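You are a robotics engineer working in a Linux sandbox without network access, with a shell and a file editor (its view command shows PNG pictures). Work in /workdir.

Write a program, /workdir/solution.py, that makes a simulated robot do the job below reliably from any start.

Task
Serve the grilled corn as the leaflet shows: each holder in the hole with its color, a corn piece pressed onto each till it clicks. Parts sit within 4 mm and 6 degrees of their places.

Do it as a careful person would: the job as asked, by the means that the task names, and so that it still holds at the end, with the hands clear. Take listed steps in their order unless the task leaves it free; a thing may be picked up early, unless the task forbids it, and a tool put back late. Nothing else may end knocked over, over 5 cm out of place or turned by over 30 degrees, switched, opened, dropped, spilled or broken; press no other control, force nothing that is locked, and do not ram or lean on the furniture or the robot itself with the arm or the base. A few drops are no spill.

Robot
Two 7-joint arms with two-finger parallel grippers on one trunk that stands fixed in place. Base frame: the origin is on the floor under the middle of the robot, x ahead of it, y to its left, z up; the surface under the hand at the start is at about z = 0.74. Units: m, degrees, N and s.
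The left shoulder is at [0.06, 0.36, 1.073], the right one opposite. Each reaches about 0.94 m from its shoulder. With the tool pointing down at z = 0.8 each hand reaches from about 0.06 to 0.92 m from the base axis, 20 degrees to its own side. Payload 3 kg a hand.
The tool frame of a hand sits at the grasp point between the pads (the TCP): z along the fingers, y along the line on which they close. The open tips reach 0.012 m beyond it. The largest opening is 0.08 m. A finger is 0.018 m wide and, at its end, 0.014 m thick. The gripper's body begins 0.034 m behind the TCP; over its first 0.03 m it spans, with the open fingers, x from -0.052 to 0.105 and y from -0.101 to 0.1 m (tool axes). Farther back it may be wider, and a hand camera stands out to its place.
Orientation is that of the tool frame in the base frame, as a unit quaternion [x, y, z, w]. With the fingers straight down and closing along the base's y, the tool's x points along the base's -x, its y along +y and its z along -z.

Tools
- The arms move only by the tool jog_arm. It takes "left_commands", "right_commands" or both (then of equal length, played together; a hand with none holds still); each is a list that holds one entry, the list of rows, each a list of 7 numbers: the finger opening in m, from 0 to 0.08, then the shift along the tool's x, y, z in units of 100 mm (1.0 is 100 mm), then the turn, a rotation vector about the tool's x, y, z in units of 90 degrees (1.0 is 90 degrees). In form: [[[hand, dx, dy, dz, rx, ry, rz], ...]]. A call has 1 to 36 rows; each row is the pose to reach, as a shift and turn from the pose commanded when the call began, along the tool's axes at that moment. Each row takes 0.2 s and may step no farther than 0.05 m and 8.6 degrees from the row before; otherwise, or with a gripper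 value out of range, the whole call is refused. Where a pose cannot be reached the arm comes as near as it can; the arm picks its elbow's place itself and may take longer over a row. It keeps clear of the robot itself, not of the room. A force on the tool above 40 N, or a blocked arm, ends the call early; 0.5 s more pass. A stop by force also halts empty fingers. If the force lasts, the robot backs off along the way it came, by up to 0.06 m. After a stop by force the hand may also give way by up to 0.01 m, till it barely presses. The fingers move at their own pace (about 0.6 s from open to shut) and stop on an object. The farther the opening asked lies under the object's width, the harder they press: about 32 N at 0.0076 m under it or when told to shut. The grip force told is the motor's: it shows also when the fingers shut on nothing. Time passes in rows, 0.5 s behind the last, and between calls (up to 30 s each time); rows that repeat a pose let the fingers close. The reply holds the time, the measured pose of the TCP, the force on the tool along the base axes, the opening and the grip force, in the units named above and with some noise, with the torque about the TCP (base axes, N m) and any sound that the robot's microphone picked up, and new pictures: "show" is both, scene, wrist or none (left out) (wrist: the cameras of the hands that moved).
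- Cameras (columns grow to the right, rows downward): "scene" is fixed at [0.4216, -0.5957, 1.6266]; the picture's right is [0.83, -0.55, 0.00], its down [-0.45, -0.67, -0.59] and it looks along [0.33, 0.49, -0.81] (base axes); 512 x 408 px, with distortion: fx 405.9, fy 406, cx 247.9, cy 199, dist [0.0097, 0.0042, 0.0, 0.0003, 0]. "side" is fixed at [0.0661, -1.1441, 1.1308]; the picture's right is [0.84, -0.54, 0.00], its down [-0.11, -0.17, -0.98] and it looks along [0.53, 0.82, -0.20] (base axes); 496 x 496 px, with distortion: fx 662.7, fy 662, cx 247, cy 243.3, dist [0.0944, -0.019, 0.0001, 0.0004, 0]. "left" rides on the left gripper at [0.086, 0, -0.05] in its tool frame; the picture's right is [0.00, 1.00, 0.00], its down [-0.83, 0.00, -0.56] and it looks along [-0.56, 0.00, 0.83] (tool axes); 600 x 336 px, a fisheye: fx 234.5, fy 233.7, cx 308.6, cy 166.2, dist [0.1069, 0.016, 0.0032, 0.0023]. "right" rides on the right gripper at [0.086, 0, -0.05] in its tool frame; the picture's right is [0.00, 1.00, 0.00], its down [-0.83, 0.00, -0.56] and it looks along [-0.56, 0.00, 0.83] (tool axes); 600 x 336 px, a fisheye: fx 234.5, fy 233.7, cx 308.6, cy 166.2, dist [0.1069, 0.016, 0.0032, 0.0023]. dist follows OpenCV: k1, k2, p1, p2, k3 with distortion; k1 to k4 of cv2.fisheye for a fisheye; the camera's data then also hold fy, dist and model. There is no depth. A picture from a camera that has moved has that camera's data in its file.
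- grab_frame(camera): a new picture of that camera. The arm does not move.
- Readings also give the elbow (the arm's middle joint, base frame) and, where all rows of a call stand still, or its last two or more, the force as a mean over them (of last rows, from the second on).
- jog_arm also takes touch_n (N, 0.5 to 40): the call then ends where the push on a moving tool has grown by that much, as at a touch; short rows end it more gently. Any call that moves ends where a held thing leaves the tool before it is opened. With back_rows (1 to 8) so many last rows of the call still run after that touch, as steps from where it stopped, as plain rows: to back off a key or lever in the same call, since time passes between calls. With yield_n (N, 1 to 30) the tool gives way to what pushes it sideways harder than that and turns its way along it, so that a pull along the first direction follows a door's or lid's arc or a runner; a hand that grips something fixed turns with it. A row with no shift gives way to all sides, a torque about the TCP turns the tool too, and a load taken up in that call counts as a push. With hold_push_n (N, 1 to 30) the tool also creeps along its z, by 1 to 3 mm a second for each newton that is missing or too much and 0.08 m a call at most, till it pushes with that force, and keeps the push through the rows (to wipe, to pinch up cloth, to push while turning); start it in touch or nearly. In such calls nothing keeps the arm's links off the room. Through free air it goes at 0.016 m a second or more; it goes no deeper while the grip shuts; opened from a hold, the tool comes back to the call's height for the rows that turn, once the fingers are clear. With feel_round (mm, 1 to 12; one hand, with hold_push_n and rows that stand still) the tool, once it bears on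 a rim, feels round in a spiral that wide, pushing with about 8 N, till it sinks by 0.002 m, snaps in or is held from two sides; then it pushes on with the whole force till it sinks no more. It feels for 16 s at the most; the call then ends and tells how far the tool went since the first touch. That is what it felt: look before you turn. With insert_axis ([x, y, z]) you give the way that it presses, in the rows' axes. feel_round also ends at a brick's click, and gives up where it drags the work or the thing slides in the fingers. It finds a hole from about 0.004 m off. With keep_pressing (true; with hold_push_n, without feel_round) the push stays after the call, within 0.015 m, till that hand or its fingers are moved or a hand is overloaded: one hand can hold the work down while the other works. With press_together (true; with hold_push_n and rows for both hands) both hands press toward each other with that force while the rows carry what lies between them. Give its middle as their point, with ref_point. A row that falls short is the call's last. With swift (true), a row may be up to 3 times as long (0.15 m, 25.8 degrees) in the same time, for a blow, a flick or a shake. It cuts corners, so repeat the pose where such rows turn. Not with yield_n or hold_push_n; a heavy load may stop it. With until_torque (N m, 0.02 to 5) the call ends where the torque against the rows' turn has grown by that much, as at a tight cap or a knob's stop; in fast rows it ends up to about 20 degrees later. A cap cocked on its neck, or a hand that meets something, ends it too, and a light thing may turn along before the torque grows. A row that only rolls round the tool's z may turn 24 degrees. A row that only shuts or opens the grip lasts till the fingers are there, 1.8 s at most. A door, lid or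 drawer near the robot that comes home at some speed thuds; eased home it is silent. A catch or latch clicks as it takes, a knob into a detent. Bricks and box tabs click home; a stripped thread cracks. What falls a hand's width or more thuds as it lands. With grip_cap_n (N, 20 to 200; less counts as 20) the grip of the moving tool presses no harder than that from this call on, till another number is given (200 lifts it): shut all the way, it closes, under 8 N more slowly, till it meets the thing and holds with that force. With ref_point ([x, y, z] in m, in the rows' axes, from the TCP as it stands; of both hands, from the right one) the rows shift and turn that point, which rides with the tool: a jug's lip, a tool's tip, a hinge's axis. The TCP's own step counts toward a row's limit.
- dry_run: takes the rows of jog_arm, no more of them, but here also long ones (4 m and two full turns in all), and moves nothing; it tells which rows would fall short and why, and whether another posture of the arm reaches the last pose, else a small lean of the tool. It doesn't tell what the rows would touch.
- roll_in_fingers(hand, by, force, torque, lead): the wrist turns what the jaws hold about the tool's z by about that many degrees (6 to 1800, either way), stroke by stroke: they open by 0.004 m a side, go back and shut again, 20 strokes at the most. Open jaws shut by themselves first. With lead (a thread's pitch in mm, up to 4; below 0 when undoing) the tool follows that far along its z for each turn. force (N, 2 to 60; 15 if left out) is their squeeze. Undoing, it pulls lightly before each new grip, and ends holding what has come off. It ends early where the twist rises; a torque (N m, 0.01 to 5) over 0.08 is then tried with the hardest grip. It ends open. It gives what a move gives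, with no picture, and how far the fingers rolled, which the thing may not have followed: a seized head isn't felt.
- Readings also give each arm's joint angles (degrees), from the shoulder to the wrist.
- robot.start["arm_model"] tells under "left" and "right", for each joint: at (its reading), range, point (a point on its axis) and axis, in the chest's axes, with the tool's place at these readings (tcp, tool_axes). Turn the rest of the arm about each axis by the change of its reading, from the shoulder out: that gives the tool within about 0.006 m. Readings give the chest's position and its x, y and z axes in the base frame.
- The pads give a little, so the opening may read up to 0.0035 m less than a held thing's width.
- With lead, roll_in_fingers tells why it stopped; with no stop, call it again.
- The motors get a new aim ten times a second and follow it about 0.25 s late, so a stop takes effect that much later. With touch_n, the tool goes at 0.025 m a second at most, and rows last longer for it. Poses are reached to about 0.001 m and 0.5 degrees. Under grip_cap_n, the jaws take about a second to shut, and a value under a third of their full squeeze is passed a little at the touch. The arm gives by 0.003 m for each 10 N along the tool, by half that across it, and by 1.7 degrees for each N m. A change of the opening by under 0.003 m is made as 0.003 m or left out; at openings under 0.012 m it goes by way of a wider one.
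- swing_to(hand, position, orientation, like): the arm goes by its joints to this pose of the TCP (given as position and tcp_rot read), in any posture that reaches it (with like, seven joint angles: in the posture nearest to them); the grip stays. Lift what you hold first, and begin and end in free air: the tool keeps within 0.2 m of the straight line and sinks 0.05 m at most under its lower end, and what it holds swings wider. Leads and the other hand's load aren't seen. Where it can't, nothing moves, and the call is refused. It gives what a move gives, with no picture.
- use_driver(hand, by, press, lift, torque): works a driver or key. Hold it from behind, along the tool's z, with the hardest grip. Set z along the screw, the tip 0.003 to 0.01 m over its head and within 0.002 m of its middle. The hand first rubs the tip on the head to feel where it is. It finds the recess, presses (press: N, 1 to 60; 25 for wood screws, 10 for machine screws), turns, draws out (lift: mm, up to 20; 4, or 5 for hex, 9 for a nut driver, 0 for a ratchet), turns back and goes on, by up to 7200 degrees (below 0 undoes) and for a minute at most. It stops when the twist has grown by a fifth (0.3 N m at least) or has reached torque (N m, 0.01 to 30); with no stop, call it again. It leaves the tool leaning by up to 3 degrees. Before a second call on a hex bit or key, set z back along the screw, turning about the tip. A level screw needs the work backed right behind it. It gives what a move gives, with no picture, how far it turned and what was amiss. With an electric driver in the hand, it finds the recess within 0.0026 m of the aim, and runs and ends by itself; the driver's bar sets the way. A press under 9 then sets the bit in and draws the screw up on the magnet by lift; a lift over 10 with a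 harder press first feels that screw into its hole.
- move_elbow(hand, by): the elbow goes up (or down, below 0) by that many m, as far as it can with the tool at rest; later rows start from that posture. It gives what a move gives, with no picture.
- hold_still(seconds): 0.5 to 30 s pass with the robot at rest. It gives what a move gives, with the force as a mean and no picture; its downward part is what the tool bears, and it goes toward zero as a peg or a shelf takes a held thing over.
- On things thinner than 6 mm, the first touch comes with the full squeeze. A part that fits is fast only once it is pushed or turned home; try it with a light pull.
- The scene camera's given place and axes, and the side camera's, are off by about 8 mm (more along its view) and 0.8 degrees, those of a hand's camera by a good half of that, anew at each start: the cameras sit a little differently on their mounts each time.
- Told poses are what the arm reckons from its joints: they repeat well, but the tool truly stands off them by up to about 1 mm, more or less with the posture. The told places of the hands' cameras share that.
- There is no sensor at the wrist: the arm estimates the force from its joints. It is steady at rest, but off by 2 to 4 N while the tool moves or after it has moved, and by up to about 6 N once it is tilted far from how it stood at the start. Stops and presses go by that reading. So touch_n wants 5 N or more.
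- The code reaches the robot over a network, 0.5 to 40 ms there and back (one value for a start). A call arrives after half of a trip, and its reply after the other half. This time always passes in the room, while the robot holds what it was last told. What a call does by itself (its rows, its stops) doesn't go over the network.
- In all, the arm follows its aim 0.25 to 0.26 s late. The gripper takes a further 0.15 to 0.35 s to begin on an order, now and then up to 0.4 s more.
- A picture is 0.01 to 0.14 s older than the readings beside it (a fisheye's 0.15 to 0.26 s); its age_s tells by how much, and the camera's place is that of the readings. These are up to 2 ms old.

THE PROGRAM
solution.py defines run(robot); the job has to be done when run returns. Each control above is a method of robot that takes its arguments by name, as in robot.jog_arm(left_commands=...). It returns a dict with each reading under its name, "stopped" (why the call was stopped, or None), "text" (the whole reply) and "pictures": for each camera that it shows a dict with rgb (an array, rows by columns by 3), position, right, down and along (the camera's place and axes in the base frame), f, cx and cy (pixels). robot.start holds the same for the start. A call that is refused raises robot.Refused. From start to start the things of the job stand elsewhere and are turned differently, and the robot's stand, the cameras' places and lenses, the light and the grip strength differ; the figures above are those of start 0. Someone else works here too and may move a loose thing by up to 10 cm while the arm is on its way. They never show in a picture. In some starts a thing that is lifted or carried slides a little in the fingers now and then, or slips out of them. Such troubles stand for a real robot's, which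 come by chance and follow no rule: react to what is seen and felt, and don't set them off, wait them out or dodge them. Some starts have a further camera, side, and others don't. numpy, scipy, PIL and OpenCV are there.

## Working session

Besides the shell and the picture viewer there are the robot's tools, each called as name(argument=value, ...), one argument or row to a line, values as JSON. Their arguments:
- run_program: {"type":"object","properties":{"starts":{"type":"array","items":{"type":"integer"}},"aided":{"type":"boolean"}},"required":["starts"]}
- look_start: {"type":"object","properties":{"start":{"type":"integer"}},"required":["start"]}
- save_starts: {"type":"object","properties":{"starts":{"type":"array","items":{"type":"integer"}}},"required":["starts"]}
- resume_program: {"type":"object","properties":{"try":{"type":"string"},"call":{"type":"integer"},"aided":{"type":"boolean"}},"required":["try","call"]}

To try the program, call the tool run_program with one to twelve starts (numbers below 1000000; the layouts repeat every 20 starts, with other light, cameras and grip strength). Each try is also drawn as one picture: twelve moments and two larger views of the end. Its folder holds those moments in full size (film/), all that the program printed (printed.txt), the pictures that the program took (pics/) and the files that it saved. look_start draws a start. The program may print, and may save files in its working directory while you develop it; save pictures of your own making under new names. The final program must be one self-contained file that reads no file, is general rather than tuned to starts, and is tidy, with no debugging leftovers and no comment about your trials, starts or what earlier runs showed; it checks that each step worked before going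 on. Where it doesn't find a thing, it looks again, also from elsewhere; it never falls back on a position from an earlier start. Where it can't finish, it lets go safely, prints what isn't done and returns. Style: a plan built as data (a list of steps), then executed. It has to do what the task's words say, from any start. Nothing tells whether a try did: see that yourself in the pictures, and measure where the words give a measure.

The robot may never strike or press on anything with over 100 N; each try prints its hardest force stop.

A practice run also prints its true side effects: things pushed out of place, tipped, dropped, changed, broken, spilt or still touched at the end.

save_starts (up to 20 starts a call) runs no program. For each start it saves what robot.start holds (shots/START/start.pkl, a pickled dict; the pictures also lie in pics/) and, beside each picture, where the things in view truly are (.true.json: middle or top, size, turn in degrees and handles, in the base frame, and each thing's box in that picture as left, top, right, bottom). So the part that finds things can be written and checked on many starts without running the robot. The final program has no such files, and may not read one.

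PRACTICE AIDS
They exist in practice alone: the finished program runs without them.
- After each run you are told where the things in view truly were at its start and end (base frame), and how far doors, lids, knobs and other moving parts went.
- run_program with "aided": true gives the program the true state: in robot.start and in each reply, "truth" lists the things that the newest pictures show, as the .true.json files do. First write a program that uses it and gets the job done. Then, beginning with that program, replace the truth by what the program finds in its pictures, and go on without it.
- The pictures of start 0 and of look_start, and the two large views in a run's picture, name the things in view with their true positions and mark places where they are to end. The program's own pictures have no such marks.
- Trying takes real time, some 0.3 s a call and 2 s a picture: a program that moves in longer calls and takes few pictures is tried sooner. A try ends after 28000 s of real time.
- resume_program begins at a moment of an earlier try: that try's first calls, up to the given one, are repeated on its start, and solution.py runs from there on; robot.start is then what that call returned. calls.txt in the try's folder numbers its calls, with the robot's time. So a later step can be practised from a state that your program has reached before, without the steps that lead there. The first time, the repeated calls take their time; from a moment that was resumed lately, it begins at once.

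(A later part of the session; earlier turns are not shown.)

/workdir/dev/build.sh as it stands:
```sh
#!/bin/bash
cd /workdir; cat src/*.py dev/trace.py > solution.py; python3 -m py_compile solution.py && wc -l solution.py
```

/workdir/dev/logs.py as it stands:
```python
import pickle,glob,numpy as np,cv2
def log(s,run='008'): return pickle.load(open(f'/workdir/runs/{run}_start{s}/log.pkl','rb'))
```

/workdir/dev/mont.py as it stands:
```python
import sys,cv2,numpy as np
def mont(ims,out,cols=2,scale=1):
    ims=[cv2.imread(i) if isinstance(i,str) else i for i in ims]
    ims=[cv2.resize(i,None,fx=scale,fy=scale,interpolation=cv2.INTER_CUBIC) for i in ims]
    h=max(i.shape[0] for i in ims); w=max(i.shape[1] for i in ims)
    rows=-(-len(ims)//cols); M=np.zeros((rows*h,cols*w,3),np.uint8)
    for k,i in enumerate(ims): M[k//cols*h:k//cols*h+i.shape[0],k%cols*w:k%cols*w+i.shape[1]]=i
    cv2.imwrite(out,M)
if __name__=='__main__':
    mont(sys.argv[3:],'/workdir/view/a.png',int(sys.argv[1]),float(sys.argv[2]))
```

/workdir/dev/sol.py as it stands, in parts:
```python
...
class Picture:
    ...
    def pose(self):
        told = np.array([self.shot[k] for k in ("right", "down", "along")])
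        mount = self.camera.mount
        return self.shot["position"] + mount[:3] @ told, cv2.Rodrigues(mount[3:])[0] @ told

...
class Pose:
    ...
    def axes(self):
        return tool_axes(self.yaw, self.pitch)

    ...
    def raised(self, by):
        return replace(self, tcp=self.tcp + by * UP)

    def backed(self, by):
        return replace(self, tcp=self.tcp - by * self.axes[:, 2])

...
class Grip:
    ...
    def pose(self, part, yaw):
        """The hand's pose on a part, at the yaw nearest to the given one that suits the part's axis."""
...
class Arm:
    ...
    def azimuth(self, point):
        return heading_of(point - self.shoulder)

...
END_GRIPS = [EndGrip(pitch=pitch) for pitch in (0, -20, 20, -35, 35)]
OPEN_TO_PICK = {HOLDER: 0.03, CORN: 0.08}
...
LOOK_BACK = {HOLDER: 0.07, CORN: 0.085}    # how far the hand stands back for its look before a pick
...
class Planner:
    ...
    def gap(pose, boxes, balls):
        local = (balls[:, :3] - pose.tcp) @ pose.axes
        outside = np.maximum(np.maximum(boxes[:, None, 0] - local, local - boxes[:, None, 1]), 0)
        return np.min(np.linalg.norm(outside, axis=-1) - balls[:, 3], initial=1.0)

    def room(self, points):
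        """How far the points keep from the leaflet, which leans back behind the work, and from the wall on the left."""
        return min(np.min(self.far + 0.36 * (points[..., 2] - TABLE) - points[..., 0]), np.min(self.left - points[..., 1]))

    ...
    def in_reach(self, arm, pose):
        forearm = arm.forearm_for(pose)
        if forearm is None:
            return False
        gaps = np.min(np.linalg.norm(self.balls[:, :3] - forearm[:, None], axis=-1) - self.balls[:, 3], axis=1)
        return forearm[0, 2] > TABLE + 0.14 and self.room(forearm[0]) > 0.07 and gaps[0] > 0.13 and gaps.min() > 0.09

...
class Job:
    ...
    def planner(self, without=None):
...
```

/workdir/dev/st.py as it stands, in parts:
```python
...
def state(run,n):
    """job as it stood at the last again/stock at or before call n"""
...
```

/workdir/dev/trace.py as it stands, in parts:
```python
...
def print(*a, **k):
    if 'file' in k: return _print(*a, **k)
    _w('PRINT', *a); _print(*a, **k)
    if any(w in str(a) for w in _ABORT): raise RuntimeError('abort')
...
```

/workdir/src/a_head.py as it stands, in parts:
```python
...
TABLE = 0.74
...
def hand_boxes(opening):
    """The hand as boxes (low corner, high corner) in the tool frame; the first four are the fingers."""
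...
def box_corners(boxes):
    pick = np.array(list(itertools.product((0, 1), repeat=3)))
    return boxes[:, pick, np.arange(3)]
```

```bash
cd /workdir; sed -n 1,270p src/e_job.py
```

```text
# ---------------------------------------------------------------- the job

# Hand positions (x, y towards the arm's own side, z) and pitches for looking over the table.
SURVEYS = [[((0.52, 0.42, 1.03), 0), ((0.73, 0.33, 1.03), 0), ((0.57, 0.08, 1.05), 0)],
           [((0.68, 0.44, 1.02), 0), ((0.66, 0.14, 1.03), 10), ((0.50, 0.22, 1.03), 15)],
           [((0.58, 0.44, 1.05), 15), ((0.76, 0.22, 1.02), 0), ((0.48, 0.02, 1.05), 10)]]
PARKED = {"left": np.array([0.6, 0.44, 1.18]), "right": np.array([0.6, -0.53, 1.18])}
# Yaw, pitch, height and the distance short of the stand's middle for calibrating a camera.
CALIBRATION_VIEWS = [(-65, 0, 0.97, 0.04), (-10, -18, 0.98, 0.10), (0, 0, 0.92, 0.02), (10, 18, 0.98, -0.03), (65, 0, 0.97, 0.04)]
BORE_DARKNESS = 0.2     # an end face with the bore is darker in the middle than this, a plain one is not
MOST_TROUBLES, MOST_ACTIONS = 7, 30    # for each part
MOST_TRIES = 3          # with the same arm and grip, before another way is sought
MOST_BUMPS = 2          # after so many stops in what should be free air, the job is given up


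class Job:
    def __init__(self, robot):
        self.arms = [Arm(robot, "left"), Arm(robot, "right")]
        self.stand = None
        self.loose = []                                  # parts that are not yet at their places
        self.done = {HOLDER: set(), CORN: set()}         # colours of the holes that have theirs
        self.load = None                                 # the transfer whose part is in a hand
        self.far, self.left = 0.0, 0.57                  # how far ahead and to the left there is known to be room
        self.grid = table_grid(0.01, TABLE)
        self.bare = np.zeros(self.grid.shape[:2])        # where bare table was seen
        self.flat = np.zeros(self.grid.shape[:2])        # where table, wood or corn was seen
        self.tries = Counter()                           # how often each (arm, grip) was tried for the present hole
        self.surveys = itertools.cycle(SURVEYS[1:] + SURVEYS[:1])

    # -- what is on the table

    def seat(self, shape, hole):
        return self.stand.seat(shape, hole, hole if shape is HOLDER else "corn")

    def seated(self):
        return [self.seat(shape, hole) for shape, holes in self.done.items() for hole in holes]

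    def planner(self, without=None):
        parts = [part for part in self.loose + self.seated() if part is not without]
        balls = np.concatenate([self.stand.balls(), *(part.balls() for part in parts)])
        clutter = self.grid[::2, ::2][cv2.blur(self.flat, (5, 5))[::2, ::2] < 0.65]
        clutter = np.insert(clutter + 0.022 * UP, 3, 0.013, axis=1)
        for x, y, _ in (part.middle for part in self.loose if part.shape is CORN or sunk(part)):
            self.far, self.left = max(self.far, x + 0.035), max(self.left, y + 0.15)
        return Planner(balls, clutter, max(self.far, self.stand.balls()[:, 0].max() + 0.01), self.left)

    def free_spots(self, part, goal):
        """Bare places on the table, the handiest first."""
        bare = cv2.erode(self.bare, cv2.getStructuringElement(cv2.MORPH_ELLIPSE, (11, 11)), borderValue=0) > 0.6
        spots, planner = self.grid[::3, ::3][bare[::3, ::3]], self.planner(part)
        room = np.min(np.linalg.norm(spots[:, None, :2] - planner.balls[:, :2], axis=-1) - planner.balls[:, 3], axis=1)
        spots = spots[(room > 0.06) & (spots[:, 0] < planner.far - 0.06) & (spots[:, 0] > 0.42)]
        chosen = []
        for spot in sorted(spots, key=lambda s: apart(s, part.middle) + apart(s, goal.middle)):
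            if all(apart(spot, other) > 0.05 for other in chosen):
                chosen.append(spot)
        return chosen[:16]

    def update(self, old, new):
        self.loose = [new if part is old else part for part in self.loose]
        return new

    def holds(self, arm):
        return self.load is not None and self.load.arm is arm

    # -- moving about

    def travel(self, arm, goal):
        """Goes to a pose with the other arm parked."""
        for other in self.arms:
            if other is not arm:
                self.park(other)
        self.fly(arm, goal)

    def fly(self, arm, goal):
        """Up, across and down to a pose, over everything near the way."""
        start, height = arm.pose, 0.0
        if self.stand is None:
            height = max(start.tcp[2], goal.tcp[2])
        elif apart(start.tcp, goal.tcp) > 0.012 or np.hypot(goal.yaw - start.yaw, goal.pitch - start.pitch) > 8:
            balls = self.planner().balls
            tops = balls[:, 2] + balls[:, 3]
            for pose in (arm.drawn_in(start.towards(goal, share)) for share in np.linspace(0, 1, 12)):
                hang = -(box_corners(hand_boxes(0.08)) @ pose.axes[2]).min()
                if self.holds(arm):
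                    held = self.load.grip.holding(self.load.part, np.zeros(3), pose.axes).balls()
                    hang = max(hang, np.max(held[:, 3] - held[:, 2]) + 0.012)
                for point, needs in ((pose.tcp, hang + 0.018), (pose.wrist, 0.11 + pose.tcp[2] - pose.wrist[2])):
                    near = np.linalg.norm(balls[:, :2] - point[:2], axis=1) < 0.17
                    height = max(height, np.max(tops[near], initial=SOCKET_TOP + 0.01) + needs)
        if start.tcp[2] < height - 0.004:
            arm.move(start.at_height(height))
        for pose in (goal.at_height(height), goal) if goal.tcp[2] < height - 0.004 else (goal,):
            if height:
                arm.straighten()
            arm.move(pose)

    @staticmethod
    def is_parked(arm):
        return np.linalg.norm(arm.tcp - PARKED[arm.side]) < 0.02

    def park(self, arm):
        if not self.is_parked(arm):
            arm.rise()
            self.fly(arm, Pose(PARKED[arm.side], 0.0))

    def look_from(self, arm, pose):
        """A picture from the pose, or from the nearest one towards the shoulder that is allowed."""
        if self.stand is not None:
            planner, inwards = self.planner(), -level(arm.azimuth(pose.tcp))
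            poses = (replace(pose, tcp=pose.tcp + inwards * back + UP * up)
                     for up in (0, 0.05) for back in np.arange(0, 0.25, 0.02))
            pose = next((p for p in poses if planner.allows(arm, p)), None)
            if pose is None:
                raise Trouble("there is no place to look from")
        self.travel(arm, pose)
        return arm.look().without([self.load.grip.holding(self.load.part, arm.tcp, arm.axes)] if self.holds(arm) else [])

    # -- looking

    def survey(self, arm, views):
        return [self.look_from(arm, Pose(np.array(place) * [1, -arm.sense, 1], 0.0, pitch)) for place, pitch in views]

    def set_up_camera(self, arm):
        """Finds the stand, calibrates the arm's camera on it, and gives the pictures of the arm's side."""
        for views in SURVEYS:
            pictures = self.survey(arm, views)
            score, stand = locate_stand(pictures)
            if score < 0.7:
                continue
            self.stand = stand = replace(stand, colours=ring_colours(pictures, stand))
            outwards = arm.azimuth(stand.centre) / 2
            close = [self.look_from(arm, Pose(at_height(stand.centre - short * level(outwards + yaw), z), outwards + yaw, pitch))
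                     for yaw, pitch, z, short in CALIBRATION_VIEWS]
            self.stand, misfit = calibrate(arm.camera, close, stand)
            note("cal", arm, misfit, self.stand, score)
            if misfit < 1.0:
                self.stand.colours = ring_colours(close, self.stand)
                return pictures
            arm.camera.mount = np.zeros(6)
        raise Trouble("the stand was not found")

    def chart_table(self, pictures):
        for picture in pictures:
            table, shown = picture.seen("table", self.grid)
            others = np.maximum(picture.seen("wood", self.grid)[0], picture.seen("corn", self.grid)[0])
            self.bare = np.maximum(self.bare, table * shown)
            self.flat = np.maximum(self.flat, np.maximum(table, others) * shown)

    def sight_seated(self, pictures, shape, hole, reach=0.004):
        """The holder in its hole, or the corn piece on it, if the pictures show it there; else None."""
        seat = self.seat(shape, hole)
        seen = refine(pictures, seat if shape is CORN else replace(seat, shape=HOLDER_IN_RING), on_table(reach))
        filled = shape is CORN or seen_around(pictures, hole, seen.at(HOLE_DEPTH)[None], 0.004)[0] > 0.15
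        note("seated", pictures[0], seat, replace(seen, shape=shape), seen_around(pictures, hole, seen.at(HOLE_DEPTH)[None], 0.004)[0])
        return seen if filled and seen.score > 0.5 and apart(seen.foot, seat.foot) < reach else None

    def find_anywhere(self, pictures, shape, colour, most, far):
        """Candidates for parts that stand or lie on the table, up to `far` ahead, or on the stand."""
        spots = table_grid(0.006, TABLE + 0.002) if shape is CORN else table_grid(0.004, TABLE)
        on_stand = self.stand.covers(spots)
        spots[on_stand, 2] = STAND_TOP
        floors = spots[~on_stand & (spots[..., 0] < far)], spots[on_stand]
        return [part for floor in floors for part in find_parts(pictures, shape, colour, floor, most)]

    def find_holders(self, pictures):
        """Looks for the loose holders: on their tray, in another's hole or, failing these, anywhere."""
        missing = [colour for colour in COLOURS if colour not in self.done[HOLDER]]
        self.loose = [part for part in self.loose if part.shape is not HOLDER]
        pictures = [picture.without([], self.stand) for picture in pictures]
        tray = table_grid(0.004, TRAY_FLOOR).reshape(-1, 3)
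        tray = tray[seen_around(pictures, "dark", tray, 0.02) > 0.4]
        for colour in missing:
            found = find_parts(pictures, HOLDER, colour, tray, 1, lying=False)
            found += [settle(pictures, self.stand.seat(HOLDER, hole, colour), 0.003) for hole in missing if hole != colour]
            best = max((part.score for part in found), default=0.0)
            if best < 0.68:
                least = max(best + 0.08, 0.72 * (colour == "white"))    # the table is nearly white too
                fallen = self.find_anywhere(pictures, HOLDER, colour, 1, self.planner().far + 0.02)
                found += [part for part in fallen if part.score > least]
            self.loose += distinct(found, 1)

    def find_corn(self, pictures):
        """Looks for the loose corn pieces: lying or standing about or, not clicked home, on a holder."""
        perched = [self.seat(CORN, hole) for hole in self.done[HOLDER] - self.done[CORN] if self.sight_seated(pictures, CORN, hole)]
        on_holders = perched + [self.seat(CORN, hole) for hole in self.done[CORN]]
        pictures, most = [picture.without(on_holders, self.stand) for picture in pictures], len(COLOURS) - len(on_holders)
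        found = distinct(self.find_anywhere(pictures, CORN, "corn", most, np.inf), most)
        self.loose = [part for part in self.loose if part.shape is not CORN] + perched + found

    def survey_anew(self):
        views = next(self.surveys)
        return [picture for arm in sorted(self.arms, key=self.is_parked) for picture in self.survey(arm, views)]

    def find_loose(self, shape, pictures):
        """Finds the loose parts of one kind, looking from more places while any is missing."""
        for further in range(len(SURVEYS)):
            if further:
                pictures = pictures + self.survey_anew()
            (self.find_holders if shape is HOLDER else self.find_corn)(pictures)
            if sum(part.shape is shape for part in self.loose) + len(self.done[shape]) == len(COLOURS):
                return

    def take_stock(self):
        """Finds the stand and all the parts."""
        pictures = [picture for arm in self.arms for picture in self.set_up_camera(arm)]
        self.chart_table(pictures)
        for shape in (HOLDER, CORN):
            self.find_loose(shape, pictures)
        note("stock", self)

    def look_at_stand(self, arm):
        """Pictures of the stand from two sides."""
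        outwards = arm.azimuth(self.stand.centre) / 2
        return [self.look_from(arm, Pose(at_height(self.stand.centre - 0.05 * level(outwards + yaw), 1.02), outwards + yaw))
                for yaw in (-40, 40)]

    def find_stand_again(self, pictures):
        score, stand = locate_stand(pictures, self.stand.yaw + np.arange(-30, 31, 5))
        guesses = [self.stand, replace(self.stand, centre=at_height(stand.centre, self.stand.centre[2]), yaw=stand.yaw)]
        self.stand = max((refine_stand(pictures, guess, self.done) for guess in guesses), key=lambda fit: fit[0])[1]

    def look_again(self, shape, hole):
        """Looks at the stand anew and, with empty hands, for the loose parts from other places."""
        arm = self.load.arm if self.load else self.arms[int(self.stand.hole(hole)[1] < 0)]
        pictures = self.look_at_stand(arm)
        self.find_stand_again(pictures)
        if self.load:
            return
        fast = shape is HOLDER or sum(each.clicks for each in self.arms) > len(self.done[CORN])
        if fast and self.sight_seated(pictures, shape, hole):
            self.done[shape].add(hole)
        self.find_loose(shape, pictures + self.survey_anew())
        note("again", self)

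    def sight(self, picture, part):
        """The part as a close picture shows it."""
        seen = settle([picture.without([], self.stand)], part, 0.012)
        note("sight", picture, part, seen)
        if seen.score < 0.55:
            raise Trouble(f"the {part.colour} part is no longer where it was")
        if seen.shape is CORN and seen.axis[2] > 0.7 and bore_darkness(picture, seen.at(CORN.length), seen.axis) > BORE_DARKNESS:
            seen = seen.flipped()
        return self.update(part, seen)

    def tell_ends(self, part):
        """Looks at the ends of a lying corn piece; gives the piece with its bore at its foot, if they can be seen."""
        views, darkness, planner = [], {}, self.planner()
        for arm, end in itertools.product(self.arms, (1, -1)):
            azimuth = arm.azimuth(part.middle)
            turned = (heading_of(end * part.axis) - azimuth + 180) % 360 - 180
            poses = (Pose(at_height(part.middle - end * 0.085 * part.axis, z), azimuth + turned + full)
                     for z in (0.87, 0.93) for full in (0, -360, 360))
            pose = next((p for p in poses if planner.allows(arm, p)), None)
            if pose:
                views.append((apart(arm.shoulder, part.middle) + abs(pose.yaw - azimuth) / 2000, arm, end, pose))
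        for _, arm, end, pose in sorted(views, key=lambda view: view[0]):
            if end not in darkness and all(abs(d - BORE_DARKNESS) < 0.12 for d in darkness.values()):
                self.travel(arm, pose)
                picture = arm.look()
                seen = self.sight(picture, part)
                if apart(seen.middle, part.middle) > 0.02 or angle_between(seen.axis, part.axis) > 25:
                    raise Trouble("the lying corn piece has moved")
                part = seen
                darkness[end] = bore_darkness(picture, part.middle - end * part.axis * CORN.length / 2, -end * part.axis)
                note("ends", end, darkness[end], picture, part)
        if not darkness:
            return part
        bore_first = darkness.get(1, BORE_DARKNESS) > darkness.get(-1, BORE_DARKNESS)
        return self.update(part, replace(part if bore_first else part.flipped(), end_known=True))
```

```bash
cd /workdir; sed -n 271,540p src/e_job.py; cat dev/trace.py dev/drophook.py dev/st.py dev/summ.sh
```

```text
    # -- picking and placing

    def parts_for(self, shape, hole):
        return [part for part in self.loose if part.colour == self.seat(shape, hole).colour]

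    def next_leg(self, part, goal, hole):
        """The first transfer of the simplest route that takes the part to its goal, or None."""
        def holds(grips):
            return [hold for hold in itertools.product(self.arms, grips) if self.tries[hold] < MOST_TRIES]

        shape, spots, planner = part.shape, self.free_spots(part, goal), self.planner(part)
        if shape is CORN:
            upright = [(Part(shape, part.colour, spot, UP), None) for spot in spots]
        else:
            taken = [p.foot for p in self.loose + self.seated()]
            upright = [(self.stand.seat(shape, other, part.colour), other) for other in COLOURS
                       if other != hole and all(apart(foot, self.stand.hole(other)) > 0.02 for foot in taken)]
        lying = [(Part(shape, part.colour, *resting(shape, spot, heading), end_known=True), None)
                 for spot in spots[:6] for heading in range(0, 360, 45)] if part.axis[2] < 0.7 else []
        routes = [(GRIPS[shape], [*stops, [(goal, hole)]]) for stops in ([], [upright], [lying], [lying, upright])]
        if shape is CORN and part.lying:
            aside = [(replace(stop, end_known=False), None) for stop, _ in lying]
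            routes = routes * part.end_known + [(END_GRIPS, [aside])]
        return next(filter(None, (planner.route(holds(grips), part, stages)[1] for grips, stages in routes)), None)

    def choose(self, shape, hole):
        """The next transfer towards filling the hole; parts that stand ready come first."""
        goal, parts = self.seat(shape, hole), self.parts_for(shape, hole)
        if not parts:
            raise Trouble(f"no {goal.colour} part is in sight")
        for part in sorted(parts, key=lambda p: (p.leaning or p.axis[2] < 0, apart(p.middle, goal.middle))):
            if part.lying and shape is CORN and not part.end_known:
                part = self.tell_ends(part)
            leg = self.next_leg(part, goal, hole)
            if leg:
                return leg
        raise Trouble(f"no way was found to the {hole} hole")

    def pick(self, transfer):
        """Takes the part if it is where the transfer expects it; if it is not, notes its new place."""
        note("transfer", transfer)
        arm, part, shape = transfer.arm, transfer.part, transfer.part.shape
        self.tries[arm, transfer.grip] += 1
        arm.fingers(OPEN_TO_PICK[shape])
        self.travel(arm, transfer.pick.backed(LOOK_BACK[shape]))
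        seen = self.sight(arm.look(), part)
        if apart(seen.middle, part.middle) > 0.006 or angle_between(seen.axis, part.axis) > 10:
            return
        pose = transfer.grip.pose(seen, transfer.pick.yaw)
        arm.move(pose.backed(LOOK_BACK[shape] - 0.01), within=0.001)
        arm.feel_towards(pose)
        picture = arm.look()
        there = refine([picture.without([], self.stand)], seen, on_table(0.006), above=hidden_under(seen))
        note("there", picture, seen, there)
        if np.linalg.norm(arm.tcp - pose.tcp) > 0.003 or there.score < 0.2 or apart(there.middle, seen.middle) > 0.006:
            arm.move(pose.backed(LOOK_BACK[shape]))
            raise Trouble(f"the {part.colour} part is not between the fingers")
        arm.fingers(0.0)
        if all(abs(arm.width - width) > 0.003 for width in shape.widths):
            raise Trouble(f"the fingers closed to {arm.width:.4f} m on the {part.colour} part")
        self.loose.remove(seen)
        grip = transfer.grip.shut_on(seen if seen.lying else there, arm.tcp, arm.axes)
        self.load = replace(transfer, part=seen, grip=grip, first_sight=(picture, there))
        gripped = arm.width
        arm.move(arm.pose.raised(0.04))
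        grip = self.sight_grip(arm.look())
        if math.dist(grip.foot, self.load.grip.foot) > 0.012 or arm.width < gripped - 0.003:
            self.load.grip = grip
            self.put_back()
            raise Trouble("the part slid in the fingers and was put back")

    def sight_grip(self, picture):
        """Checks that the part is still held, and measures how it sits in the fingers now."""
        self.check_load()
        load, arm = self.load, self.load.arm
        if load.grip.lean > 25:    # the fingers hide too much of it
            return load.grip
        held = load.grip.holding(load.part, arm.tcp, arm.axes)
        seen = holder_in_hand(picture, held) if held.shape is HOLDER else corn_in_hand(picture, *load.first_sight)
        note("held", picture, load, seen)
        return Grip.of(seen, arm.tcp, arm.axes) if seen.score > 0.55 else load.grip

    def deliver(self):
        """Brings the held part over its goal, measures both, and sets it in, on or down."""
        load, arm, shape, hole = self.load, self.load.arm, self.load.part.shape, self.load.hole
        goal = self.stand.seat(shape, hole, load.part.colour) if hole else load.goal
        if apart(goal.middle, load.goal.middle) > 0.012:
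            option = self.planner().best_pose(arm, goal, load.grip, picking=False)
            if option is None:
                raise Trouble("the place is out of reach with this grip")
            load.goal, load.place = goal, option[1]
        self.travel(arm, load.grip.pose(goal, load.place.yaw).raised(0.085 if hole else 0.045))
        picture = arm.look()
        load.grip = self.sight_grip(picture)
        if hole:
            held = load.grip.holding(load.part, arm.tcp, arm.axes)
            goal = replace(goal, foot=at_height(self.sight_place(picture.without([held]), shape, hole), goal.foot[2]))
        pose = load.grip.pose(goal, load.place.yaw)
        if sunk(goal):
            self.insert_holder(arm, pose, sunk(goal))
        elif hole:
            self.press_corn(arm, pose)
        else:
            self.set_down(arm, pose)
        arm.release()
        self.load = None
        arm.move(pose.raised(0.075))
        if not hole or (shape is HOLDER and hole != goal.colour):
            self.loose.append(goal)
        elif self.sight_seated([arm.look()], shape, hole):
            self.done[shape].add(hole)
        else:
            raise Trouble("the part is not seen at its place")

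    def sight_place(self, picture, shape, hole):
        """Where a close picture shows the empty hole for a holder, or the holder for a corn piece."""
        if shape is CORN:
            seen = self.sight_seated([picture], HOLDER, hole, 0.007)
        else:
            seen = refine([picture], self.stand.ring(hole), on_table(0.007))
            note("mark", picture, self.stand.ring(hole), seen)
        if seen is None or (shape is HOLDER and seen.score < 0.6):
            raise Trouble("the place for the part is not where it was")
        return seen.foot

    def check_load(self):
        if self.load.arm.width < self.load.part.shape.widths[0] / 2:
            raise Slip("the part slipped out of the fingers")

    def insert_holder(self, arm, seated, depth):
        arm.lower(seated.raised(depth + 0.012), within=0.0005)
        arm.feel_towards(seated.raised(-0.008))
        note("insert", arm, seated)
        on_rim = seated.tcp[2] + depth - 0.008
        if arm.tcp[2] > on_rim:
            arm.press_down(8, 3, feel_round=5)
            note("feel", arm, seated)
        self.check_load()
        if arm.tcp[2] > on_rim:
            raise Trouble("the holder did not go into the hole")

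    def press_corn(self, arm, seated):
        arm.lower(seated.raised(HOLDER.length - HEAD_TOP + 0.012), within=0.001)
        clicks = arm.clicks
        arm.feel_towards(seated.raised(-0.01))
        note("touch", arm, seated)
        if arm.tcp[2] > seated.tcp[2] + 0.02:
            raise Trouble("the corn piece missed the spike")
        for force in (22, 28, 32):
            if arm.clicks == clicks:
                arm.press_down(force, 9)
                note("press", arm, seated, arm.clicks - clicks)
        self.check_load()
        if arm.clicks == clicks:
            raise Trouble("the corn piece did not click")

    def set_down(self, arm, at_rest):
        arm.lower(at_rest.raised(0.027), within=0.001)
        touched = arm.feel_towards(at_rest.raised(-0.012), force=6, step=0.0025)
        note("setdown", arm, at_rest, touched)
        self.check_load()
        if not touched or arm.tcp[2] > at_rest.tcp[2] + 0.012:
            raise Trouble("the part did not come to rest")

    def put_back(self):
        """Returns the held part to where it was picked up."""
        self.load.goal, self.load.place, self.load.hole = self.load.part, self.load.pick, None
        self.deliver()

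    def back_off(self):
        """After trouble: empty hands open, and all hands rise clear."""
        for arm in self.arms:
            if arm.opening == 0 and not self.holds(arm):
                arm.release()
            arm.rise()

    def let_go(self):
        """Lowers a part that is still held until it touches, and leaves it there."""
        arm, spots = self.load.arm, self.free_spots(self.load.part, self.load.part)
        spot = spots[0] if spots else self.load.part.middle
        self.travel(arm, replace(self.load.pick, tcp=at_height(spot, 0.9)))
        arm.feel_towards(arm.pose.at_height(TABLE), force=6)
        arm.release()
        self.load = None
        arm.rise()

    def attempt(self, action, *arguments):
        """Runs an action and tells whether it worked; after trouble the hands are brought clear."""
        try:
            action(*arguments)
            return True
        except Trouble as trouble:
            print(f"{action.__name__.replace('_', ' ')}: {trouble}")
            if isinstance(trouble, Slip):
                self.load = None
            elif self.load:
                self.load.troubles += 1
            if action != self.back_off:
                self.attempt(self.back_off)
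            return False

    # -- the steps of the plan

    def fetch(self, shape, hole):
        self.pick(self.choose(shape, hole))

    def fill(self, shape, hole):
        """Brings a holder, or a corn piece, to one hole; after trouble it looks again and goes on."""
        if shape is CORN and hole not in self.done[HOLDER]:
            return
        troubles, worked = 0, True
        self.tries.clear()
        for _ in range(MOST_ACTIONS):
            if hole in self.done[shape] or troubles == MOST_TROUBLES or sum(arm.bumps for arm in self.arms) >= MOST_BUMPS:
                break
            if not worked:
                worked = self.attempt(self.look_again, shape, hole)
                if worked and not self.load and not self.parts_for(shape, hole):
                    break
            elif not self.load:
                worked = self.attempt(self.fetch, shape, hole)
            else:
                worked = self.attempt(self.deliver if self.load.troubles < 2 else self.put_back)
            troubles += not worked
        for action in (self.put_back, self.let_go):
            if self.load:
                self.attempt(action)

    def clear_hands(self):
        for arm in self.arms:
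            self.park(arm)

    def holes_for(self, shape):
        """The holes, those first that lie farthest from the arm on the side of the parts."""
        middle = np.mean([part.middle for part in self.loose if part.shape is shape] or [self.stand.centre], axis=0)
        shoulder = self.arms[int(middle[1] < 0)].shoulder
        return sorted(COLOURS, key=lambda hole: -apart(self.stand.hole(hole), shoulder))

    def report(self):
        missing = [f"the {hole} holder is not in its hole" for hole in COLOURS if hole not in self.done[HOLDER]]
        missing += [f"no corn piece is on the {hole} holder" for hole in COLOURS if hole not in self.done[CORN]]
        print("Not done: " + "; ".join(missing) if missing else "The corn is served.")


def note(*args):
    pass


def run(robot):
    job = Job(robot)
    plan = []
    if job.attempt(job.take_stock):
        for shape in (HOLDER, CORN):
            plan += 2 * [(job.fill, shape, hole) for hole in job.holes_for(shape)]    # the second round makes up for failures
    plan.append((job.clear_hands,))
    for action, *arguments in plan:
        job.attempt(action, *arguments)
    job.report()


# ---------------------------------------------------------------- development trace (not part of the final program)
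import pickle as _pk, time as _time, traceback as _tb
np.set_printoptions(suppress=True, precision=1, linewidth=200)
_LOG = open('trace.txt', 'w'); _PICS = []; _S = dict(truth=[], t=0, n=0)
def _w(*a): print('%5.0f #%d' % (_S['t'], _S['n']), *a, file=_LOG, flush=True)
def _true(part):
    key = 'piece' if part.shape is CORN else 'stand' if part.shape is RING else part.colour + ' corn'
    T = [t for t in _S['truth'] if key in t['name']]
    if not T: return None
    if part.shape is RING:
        H = Stand(at_height(T[0]['centre'], STAND_TOP), T[0]['yaw']).place(HOLES); h = min(H, key=lambda h: apart(h, part.foot)); return 'err %s' % ((part.foot - h) * 1000)
    t = min(T, key=lambda t: np.linalg.norm(part.middle - t['centre']))
    return 'err %s tilt %s/%.0f' % ((part.middle - t['centre']) * 1000, t.get('tilt'), angle_between(part.axis, UP))
def _p(p): return None if p is None else '%s@%s%s sc %.2f %s' % (p.colour, p.middle * 1000, ' L%.0f' % heading_of(p.axis) if p.lying else ' INV' if p.axis[2] < 0 else '', p.score, _true(p) or '')
def note(tag, *a):
    if tag == 'cal': _w(tag, a[0].side, 'misfit %.2f' % a[1], a[0].camera.mount[:3] * 1000, a[2].centre * 1000, '%.1f' % a[2].yaw, a[2].colours, '%.2f' % a[3])
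    elif tag in ('stock', 'again'): _w(tag, a[0].stand.centre * 1000, '%.1f' % a[0].stand.yaw, *['\n            ' + _p(p) for p in a[0].loose])
    elif tag == 'transfer': t = a[0]; _w('TRANSFER', t.arm.side, t.part.colour, 'lean', t.grip.lean, 'pick yaw %.0f pitch %.0f' % (t.pick.yaw, t.pick.pitch), '->', t.hole, t.goal.middle * 1000, 'lying' if t.goal.lying else '')
    elif tag == 'seated' and a[2].score < -0.5: pass
    elif tag in ('sight', 'mark', 'moved', 'seated'): _w(' ', tag, _p(a[2]), 'shift', (a[2].middle - a[1].middle) * 1000, *['%.2f' % x for x in a[3:]])
    elif tag == 'there': _w(' ', tag, _p(a[2]), a[2] and (a[2].middle - a[1].middle) * 1000)
    elif tag == 'held':
        g = Grip.of(a[2], a[0].tcp, a[0].axes); _w(' ', tag, _p(a[2]), 'dfoot', (np.array(g.foot) - a[1].grip.foot) * 1000, 'dlean %.1f' % (g.lean - a[1].grip.lean), 'NOM', _true(a[1].grip.holding(a[1].part, a[0].tcp, a[0].axes)), 'yaw %.0f' % a[1].arm.pose.yaw)
    elif tag in ('insert', 'feel', 'touch', 'press', 'setdown'): _w(' ', tag, (a[0].tcp - a[1].tcp) * 1000, _S['F'], a[2:])
    elif tag == 'ends': _w(' ', tag, a[0], '%.2f' % a[1])
    else: _w(' ', tag, *['%.2f' % x if isinstance(x, (float, np.floating)) else x for x in a])
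    for x in a:
        if isinstance(x, Picture):
            for r in _PICS[::-1]:
                if r['shot'] is x.shot: r['notes'].append((tag, [(p.shape is CORN, p.shape is RING, p.colour, p.foot, p.axis, p.score) for p in a if isinstance(p, Part)])); break
_read = Arm.read
def _r(self, reply):
    _S['t'] = reply['time']; _S['F'] = reply[self.side + '_wrist_force']
    if reply.get('truth') is not None: _S['truth'] = reply['truth']
    out = _read(self, reply)
    print(_S['n'], self.side[0], (self.tcp * 1000).round().astype(int), 'y%.0f p%.0f' % (self.pose.yaw, self.pose.pitch), np.round(reply[self.side + '_joint angles']).astype(int), (np.array(reply[self.side + '_elbow']) * 100).round().astype(int), file=_JL, flush=True)
    return out
_JL = open('joints.txt', 'w')
Arm.read = _r
_jog = Arm.command
def _j(self, rows, **k):
    _S['n'] += 1
    if _S['n'] > 900: raise RuntimeError('too many calls')
    try: reply = _jog(self, rows, **k)
    except Trouble as e: _w('   !!', e, self.tcp * 1000); raise
    heard = [l for l in reply['text'].split('\n') if 'heard' in l and 'snap' not in l]
    if heard or (reply['stopped'] and 'touch_n' not in k and 'feel_round' not in k): _w('   !!', heard, reply['stopped'], self.tcp * 1000)
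    return reply
Arm.command = _j
_look = Arm.look
def _l(self):
    p = _look(self); shot = p.shot
    _PICS.append(dict(shot=shot, side=self.side, cam=self.camera, p=p.tcp, R=p.axes, width=p.opening, truth=_S['truth'], n=_S['n'], notes=[])); return p
Arm.look = _l
_print = print
def print(*a, **k):
    if 'file' in k: return _print(*a, **k)
    _w('PRINT', *a); _print(*a, **k)
    if any(w in str(a) for w in _ABORT): raise RuntimeError('abort')
_ABORT = ('blocked', 'falls short')
_run = run
def run(robot):
    t0 = _time.process_time()
    try: _run(robot)
    except Exception: _w(_tb.format_exc()); raise
    finally:
        _w('cpu %.0f' % (_time.process_time() - t0))
        for r in _PICS:
            c = r.pop('cam'); r['mount'], r['gain'] = c.mount, c.gain
            r['shot'] = dict(r['shot'], rgb=None)
        _pk.dump(_PICS, open('log.pkl', 'wb'))

_deliver = Job.deliver; _D = {}
def _dd(self):
    if 'rng' not in _D:
        _D['rng'] = rng = np.random.default_rng(int(self.arms[0].robot.start["left_position"][0] * 1e4) + 1)
        _D['n'] = 0; _D['at'] = {int(rng.integers(0, 3)), int(rng.integers(4, 6)), int(rng.integers(8, 10)), int(rng.integers(11, 13))}
    rng = _D['rng']; _D['n'] += 1
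    if _D['n'] - 1 in _D['at']:
        load = self.load; arm = load.arm
        z = 0.955 if load.part.shape is HOLDER else 0.98
        arm.move(arm.pose.at_height(z))
        arm.move(arm.pose.towards(load.place.at_height(z), rng.uniform(0.0, 1.0)))
        _w('   !! DROP', load.part.colour, arm.tcp * 1000)
        arm.fingers(0.06 if load.part.shape is HOLDER else 0.08)
        raise Slip('dropped')
    return _deliver(self)
_dd.__name__ = 'deliver'; Job.deliver = _dd
from rv import *
import t11,re,ast
def state(run,n):
    """job as it stood at the last again/stock at or before call n"""
    s=int(run.split('start')[1]); job=t11.job_for(s%20); job.planner(); lines=open(f'../runs/{run}/trace.txt').read().split('\n')
    cols=ast.literal_eval(re.search(r"\('.*'\)",[l for l in lines if ' cal ' in l][-1]).group(0))
    blk=None; done={HOLDER:set(),CORN:set()}
    for i,l in enumerate(lines):
        m=re.match(r'\s*\d+ #(\d+) (again|stock) \[(.*)\] (\S+)',l)
        if m and int(m.group(1))<=n: blk=i; M=m
    job.stand=Stand(np.array(M.group(3).split(),float)/1000,float(M.group(4)),cols); job.loose=[]
    for l in lines[blk+1:]:
        m=re.match(r'\s+(\w+)@\[(.*?)\]( L(\S+)| INV)? sc (\S+).*?(tilt \S+/(\d+))?\s*$',l)
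        if not m: break
        sh=CORN if m.group(1)=='corn' else HOLDER; c=np.array(m.group(2).split(),float)/1000; t=np.radians(float(m.group(7) or (90 if m.group(4) else 0)))
        ax=np.sin(t)*level(float(m.group(4)))+np.cos(t)*UP if m.group(4) else UP
        job.loose.append(Part(sh,m.group(1),c-ax*sh.length/2,ax,float(m.group(5)),True))
    for l in lines[:blk]:
        m=re.match(r'\s*\d+ #\d+   seated (\w+)@\[(.*?)\] sc (\S+)',l)
        if m and float(m.group(3))>.6:
            c=np.array(m.group(2).split(),float)/1000; h=min(cols,key=lambda h:apart(job.stand.hole(h),c)); job.done[CORN if m.group(1)=='corn' else HOLDER].add(h)
    return job
def why(job,part):
    pl=job.planner(part)
    for arm in job.arms:
        for g in GRIPS[part.shape]:
            if part.lying and abs(g.lean)<25: continue
            az=arm.azimuth(part.middle); o=[]
            for turned in (-180,0,180) if part.lying else (0,):
                p=g.pose(part,az+turned)
                if not -43<p.pitch<68: continue
                way=[p,p.backed(LOOK_BACK[part.shape]),p.raised(.12)]; op=OPEN_TO_PICK[part.shape]
                c=p.tcp+box_corners(hand_boxes(op))@p.axes.T
                o.append('y%.0f p%.0f tip %.1f body %.0f gap %.0f/%.0f room %.0f reach %s'%(p.yaw-az,p.pitch,(c[:4,:,2].min()-TABLE)*1e3,(c[4:,:,2].min()-TABLE)*1e3,*[pl.gap(w,hand_boxes(op),pl.balls)*1e3 for w in way[:2]],pl.room(c)*1e3,[int(pl.in_reach(arm,w)) for w in way]))
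            print(' ',arm.side[0],g.lean,' | '.join(o))
if __name__=='__main__':
    for a in sys.argv[1:]:
        run,n,col,hole=a.split(':'); job=state(run,int(n)); print(a,job.done[HOLDER],job.done[CORN])
        for p in job.loose:
            if p.colour==col: print(p.middle,p.axis); why(job,p)
        print(t11.play(job,CORN if col=='corn' else HOLDER,hole))
#!/bin/bash
# summary of the newest batch
cd /workdir/runs; b=${1:-$(ls | tail -1 | cut -d_ -f1)}
for d in ${b}_*; do echo "== $d $(tail -1 $d/trace.txt)"; grep -E "PRINT|!!|moved|feel|ends|Error|TRANSFER.*(None|lean -?[1-9])" $d/trace.txt | cut -c1-${2:-130} | head -${3:-14}; done
```

```bash
cd /workdir/dev; cat t11.py ev.py; time python3 st.py 019_start18:700:corn:red
```

```text
from ev import *
import json
def job_for(s):
    class R: start=pickle.load(open(f'../shots/{s}/start.pkl','rb'))
    T={}
    for f in glob.glob(f'../shots/{s}/pics/*.true.json'):
        J=json.load(open(f)); J=J if isinstance(J,list) else J.get('things',J)
        for t in J: T[(t['name'],tuple(t['centre']))]=t
    T=list(T.values()); job=Job(R)
    t=[t for t in T if 'stand' in t['name']][0]; job.stand=Stand(at_height(t['centre'],STAND_TOP),t['yaw'],COLOURS)
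    for t in T:
        c=np.array(t['centre'])
        if 'holder' in t['name']: job.loose.append(Part(HOLDER,t['name'].split()[0],c-.057*UP,UP,.9))
        if 'piece' in t['name']: job.loose.append(Part(CORN,'corn',*resting(CORN,c,None if c[2]>.772 else t['yaw']),.9,True))
    job.bare[:]=1; job.flat[:]=1
    for t in T:
        if 'tray' in t['name'] or 'stand' in t['name'] or 'napkin' in t['name']:
            loc=(job.grid-t['centre'])@turn(UP,t.get('yaw',0)); h=(.155,.06) if 'stand' in t['name'] else (.11,.11)
            job.bare[(abs(loc[...,0])<h[0])&(abs(loc[...,1])<h[1])]=0
    job.bare[job.grid[...,0]<.33]=0
    return job
def play(job,shape,hole):
    out=''
    for _ in range(5):
        t0=time.time()
        try: t=job.choose(shape,hole)
        except Trouble as e: return out+' FAIL'
        pl=t.place
        out+=f" {t.arm.side[0]}{t.grip.lean}({t.pick.yaw:.0f}>{pl.yaw:.0f})"+('' if time.time()-t0<5 else '[%.0fs]'%(time.time()-t0)); job.loose.remove(t.part)
        if t.hole==hole: job.done[shape].add(hole); return out+';'
        job.loose.append(replace(t.goal,end_known=True))
    return out+' LOOP'
if __name__=='__main__':
  for s in map(int,sys.argv[1:]):
    job=job_for(s); o=''; n=[sum(p.shape is x for p in job.loose) for x in (HOLDER,CORN)]
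    for shape,holes in [(sh,job.holes_for(sh)) for sh in (HOLDER,CORN)]:
        for h in holes: o+=play(job,shape,h)
        o+=' |'
    print(s,' '.join(x for x in o.replace('|','').split(';') if x.count('(')>1),flush=True)
import sys,time,pickle,numpy as np,cv2
np.set_printoptions(suppress=True,precision=2,linewidth=200)
import glob,os
src=''.join(open(f).read() for f in sorted(glob.glob('/workdir/src/*.py')))
open('/workdir/dev/sol.py','w').write(src)
sys.path.insert(0,'/workdir/dev')
from sol import *
from logs import log
from mont import mont
STARTS=[1,2,4,5,9,13,16,18]
def pics(L,side,tag,cam): return [Picture(l['pic'],cam,l['p'],l['R'],l['width']) for l in L if l['side']==side and l['tag'].startswith(tag)]
def tru(L,name):
    T={}
    for l in L:
        for t in l['truth']:
            if name in t['name']:
                if not any(np.linalg.norm(np.array(k)-t['centre'])<.02 for k in T): T[tuple(t['centre'])]=t
    return list(T.values())
def draw(pic,parts,scale=2):
    im=cv2.resize(np.clip(pic.rgb*255*(0.5+0.5*pic.clear[...,None]),0,255).astype(np.uint8),None,fx=scale,fy=scale,interpolation=cv2.INTER_CUBIC)[...,::-1].copy()
    for p in parts:
        P,w,c=outline(p.shape,p.foot[None],p.axis[None],pic.pose()[0])
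        for u in pic.project(P[0][c[0]]):
            if np.abs(u).max()<2000: cv2.circle(im,tuple(((u+.5)*scale-.5).round().astype(int)),1,(255,0,255) if p.colour not in('purple','red') else (0,255,255),-1)
    return im
019_start18:700:corn:red {'blue', 'white', 'purple', 'red', 'green'} {'blue', 'white', 'green', 'purple'}
[ 0.71 -0.08  0.77] [0.52 0.86 0.  ]
  l -41 y-267 p49 tip 13.5 body 16 gap -27/-27 room -9 reach [0, 0, 0] | y93 p49 tip 13.5 body 16 gap -27/-27 room -9 reach [0, 0, 0]
  l 65 y-87 p-25 tip 14.4 body 25 gap -27/-23 room 23 reach [0, 1, 1]
  l -90 y-267 p0 tip 15.5 body 62 gap -27/-22 room 47 reach [0, 0, 0] | y93 p0 tip 15.5 body 62 gap -27/-22 room 47 reach [0, 1, 1]
  l 90 y-87 p0 tip 15.5 body 62 gap -27/-22 room 47 reach [0, 1, 1]
  l 139 y-87 p49 tip 13.5 body 16 gap -12/32 room 75 reach [0, 0, 0]
  r -41 y36 p49 tip 13.5 body 16 gap -27/-27 room -9 reach [0, 0, 0]
  r 65 y-144 p-25 tip 14.4 body 25 gap -27/-23 room 23 reach [0, 0, 0] | y216 p-25 tip 14.4 body 25 gap -27/-23 room 23 reach [0, 0, 0]
  r -90 y36 p0 tip 15.5 body 62 gap -27/-22 room 47 reach [0, 1, 1]
  r 90 y-144 p0 tip 15.5 body 62 gap -27/-22 room 47 reach [0, 0, 0] | y216 p0 tip 15.5 body 62 gap -27/-22 room 47 reach [0, 0, 0]
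  r 139 y-144 p49 tip 13.5 body 16 gap -12/32 room 75 reach [0, 0, 1] | y216 p49 tip 13.5 body 16 gap -12/32 room 75 reach [0, 0, 0]
 FAIL
real	0m2.068s
user	0m2.008s
sys	0m0.189s
```

```bash
cd /workdir/dev; cat > t29.py <<'E'
from st import *
job=state('019_start18',700); print(job.stand)
for part in job.loose:
  pl=job.planner(part); print(part.middle,part.axis,part.lying)
  for arm in job.arms:
    for g in END_GRIPS:
        az=arm.azimuth(part.middle); o=[]
        for turned in (-180,0,180):
            p=g.pose(part,az+turned)
            way=[p,p.backed(LOOK_BACK[part.shape]),p.raised(.12)]; op=OPEN_TO_PICK[part.shape]
            c=p.tcp+box_corners(hand_boxes(op))@p.axes.T
            o.append('y%.0f p%.0f tip %.1f body %.0f gap %.0f/%.0f room %.0f reach %s'%(p.yaw-az,p.pitch,(c[:4,:,2].min()-TABLE)*1e3,(c[4:,:,2].min()-TABLE)*1e3,*[pl.gap(w,hand_boxes(op),pl.balls)*1e3 for w in way[:2]],pl.room(c)*1e3,[int(pl.in_reach(arm,w)) for w in way]))
        print(arm.side[0],' | '.join(o))
E
python3 t29.py; ls ../runs/019_start18/ ../runs/019_start18/film
```

```text
Stand(centre=array([0.67, 0.02, 0.79]), yaw=36.8, colours=('red', 'white', 'blue', 'green', 'purple'))
[ 0.71 -0.08  0.77] [0.52 0.86 0.  ] True
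l y-177 p0 tip 16.5 body 62 gap -16/-8 room 47 reach [0, 1, 1] | y3 p0 tip 16.5 body 62 gap -26/-8 room 74 reach [0, 1, 1] | y183 p0 tip 16.5 body 62 gap -16/-8 room 47 reach [0, 0, 0]
l y-177 p-20 tip 14.1 body 35 gap 6/32 room 24 reach [0, 0, 0] | y3 p-20 tip 14.1 body 35 gap -27/-17 room 87 reach [0, 1, 1] | y183 p-20 tip 14.1 body 35 gap 6/32 room 24 reach [0, 0, 0]
l y-177 p20 tip 14.1 body 51 gap -27/-27 room 80 reach [0, 1, 1] | y3 p20 tip 14.1 body 51 gap -26/28 room 47 reach [0, 0, 0] | y183 p20 tip 14.1 body 51 gap -27/-27 room 80 reach [0, 0, 0]
l y-177 p-35 tip 13.5 body 4 gap 8/61 room -9 reach [0, 0, 0] | y3 p-35 tip 13.5 body 4 gap -27/-27 room 92 reach [0, 0, 1] | y183 p-35 tip 13.5 body 4 gap 8/61 room -9 reach [0, 0, 0]
l y-177 p35 tip 13.5 body 34 gap -27/-27 room 92 reach [0, 0, 1] | y3 p35 tip 13.5 body 34 gap -6/61 room -9 reach [0, 0, 0] | y183 p35 tip 13.5 body 34 gap -27/-27 room 92 reach [0, 0, 0]
r y-234 p0 tip 16.5 body 62 gap -16/-8 room 47 reach [0, 0, 0] | y-54 p0 tip 16.5 body 62 gap -26/-8 room 74 reach [0, 1, 1] | y126 p0 tip 16.5 body 62 gap -16/-8 room 47 reach [0, 1, 1]
r y-234 p-20 tip 14.1 body 35 gap 6/32 room 24 reach [0, 0, 0] | y-54 p-20 tip 14.1 body 35 gap -27/-17 room 87 reach [0, 1, 1] | y126 p-20 tip 14.1 body 35 gap 6/32 room 24 reach [0, 1, 1]
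r y-234 p20 tip 14.1 body 51 gap -27/-27 room 80 reach [0, 0, 0] | y-54 p20 tip 14.1 body 51 gap -26/28 room 47 reach [0, 1, 1] | y126 p20 tip 14.1 body 51 gap -27/-27 room 80 reach [0, 1, 1]
r y-234 p-35 tip 13.5 body 4 gap 8/61 room -9 reach [0, 0, 0] | y-54 p-35 tip 13.5 body 4 gap -27/-27 room 92 reach [0, 0, 1] | y126 p-35 tip 13.5 body 4 gap 8/61 room -9 reach [0, 0, 1]
r y-234 p35 tip 13.5 body 34 gap -27/-27 room 92 reach [0, 0, 0] | y-54 p35 tip 13.5 body 34 gap -6/61 room -9 reach [0, 0, 1] | y126 p35 tip 13.5 body 34 gap -27/-27 room 92 reach [0, 1, 1]
../runs/019_start18/:
calls.txt
film
film.png
joints.txt
log.pkl
pics
printed.txt
solution.py
trace.txt

../runs/019_start18/film:
00_0s.png
01_40s.png
02_114s.png
03_175s.png
04_271s.png
05_384s.png
06_590s.png
07_818s.png
08_1008s.png
09_1178s.png
10_1448s.png
11_1636s.png
```

```bash
cd /workdir/dev; (time python3 t11.py 0 1 2 3 4 5 6 7 8 9 > /tmp/a.txt 2>&1 &  python3 t11.py 10 11 12 13 14 15 16 17 18 19 > /tmp/b.txt 2>&1; wait); cat /tmp/a.txt /tmp/b.txt; ./build.sh
```

```text
Traceback (most recent call last):
  File "/workdir/dev/t11.py", line 35, in <module>
    job=job_for(s); o=''; n=[sum(p.shape is x for p in job.loose) for x in (HOLDER,CORN)]
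  File "/workdir/dev/t11.py", line 9, in job_for
    T=list(T.values()); job=Job(R)
                            ^^^
NameError: name 'Job' is not defined
10  r-41(139>70) r0(25>37)
11  l65(-85>-111)[7s] l0(-51>-39)
12  r90(7>0)[14s] l-41(-180>-56) r0(12>39)
13  r-41(-9>63)[5s] r0(18>32)
14  r65(72>2) l0(-57>-37)
15  r65(81>8) r0(8>27)
16  r-41(-70>80) l0(-54>-39)
17  r-41(114>64)[8s] r0(4>16)
18  r65(80>7) r0(7>33)
19  r-41(57>87)[5s] r0(27>40)
1615 solution.py
real	0m0.713s
user	0m0.515s
sys	0m0.105s
```

```bash
cd /workdir/dev; python3 t11.py 0 1 2 3 4 5 6 7 8 9
```

```text
0  r-41(70>64) r0(4>22)
1  r90(-35>45)[13s] l-41(-135>-50) r0(22>39)
2  r-41(-60>82)[6s] r0(22>34)
3  l65(-17>-124) r0(35>29)
4  l0(-5>-49) r0(17>12)  l0(3>-49) r0(17>16)  r-41(55>56) r0(-4>17)
5  r-41(78>70) l0(-43>-28)
6  r-90(54>0)[13s] r-41(0>64)[5s] r0(4>25)
7  r-41(72>64)[5s] r0(4>26)
8  r65(80>4) r0(4>36)
9  r-41(-59>64)[5s] r0(4>44)
```

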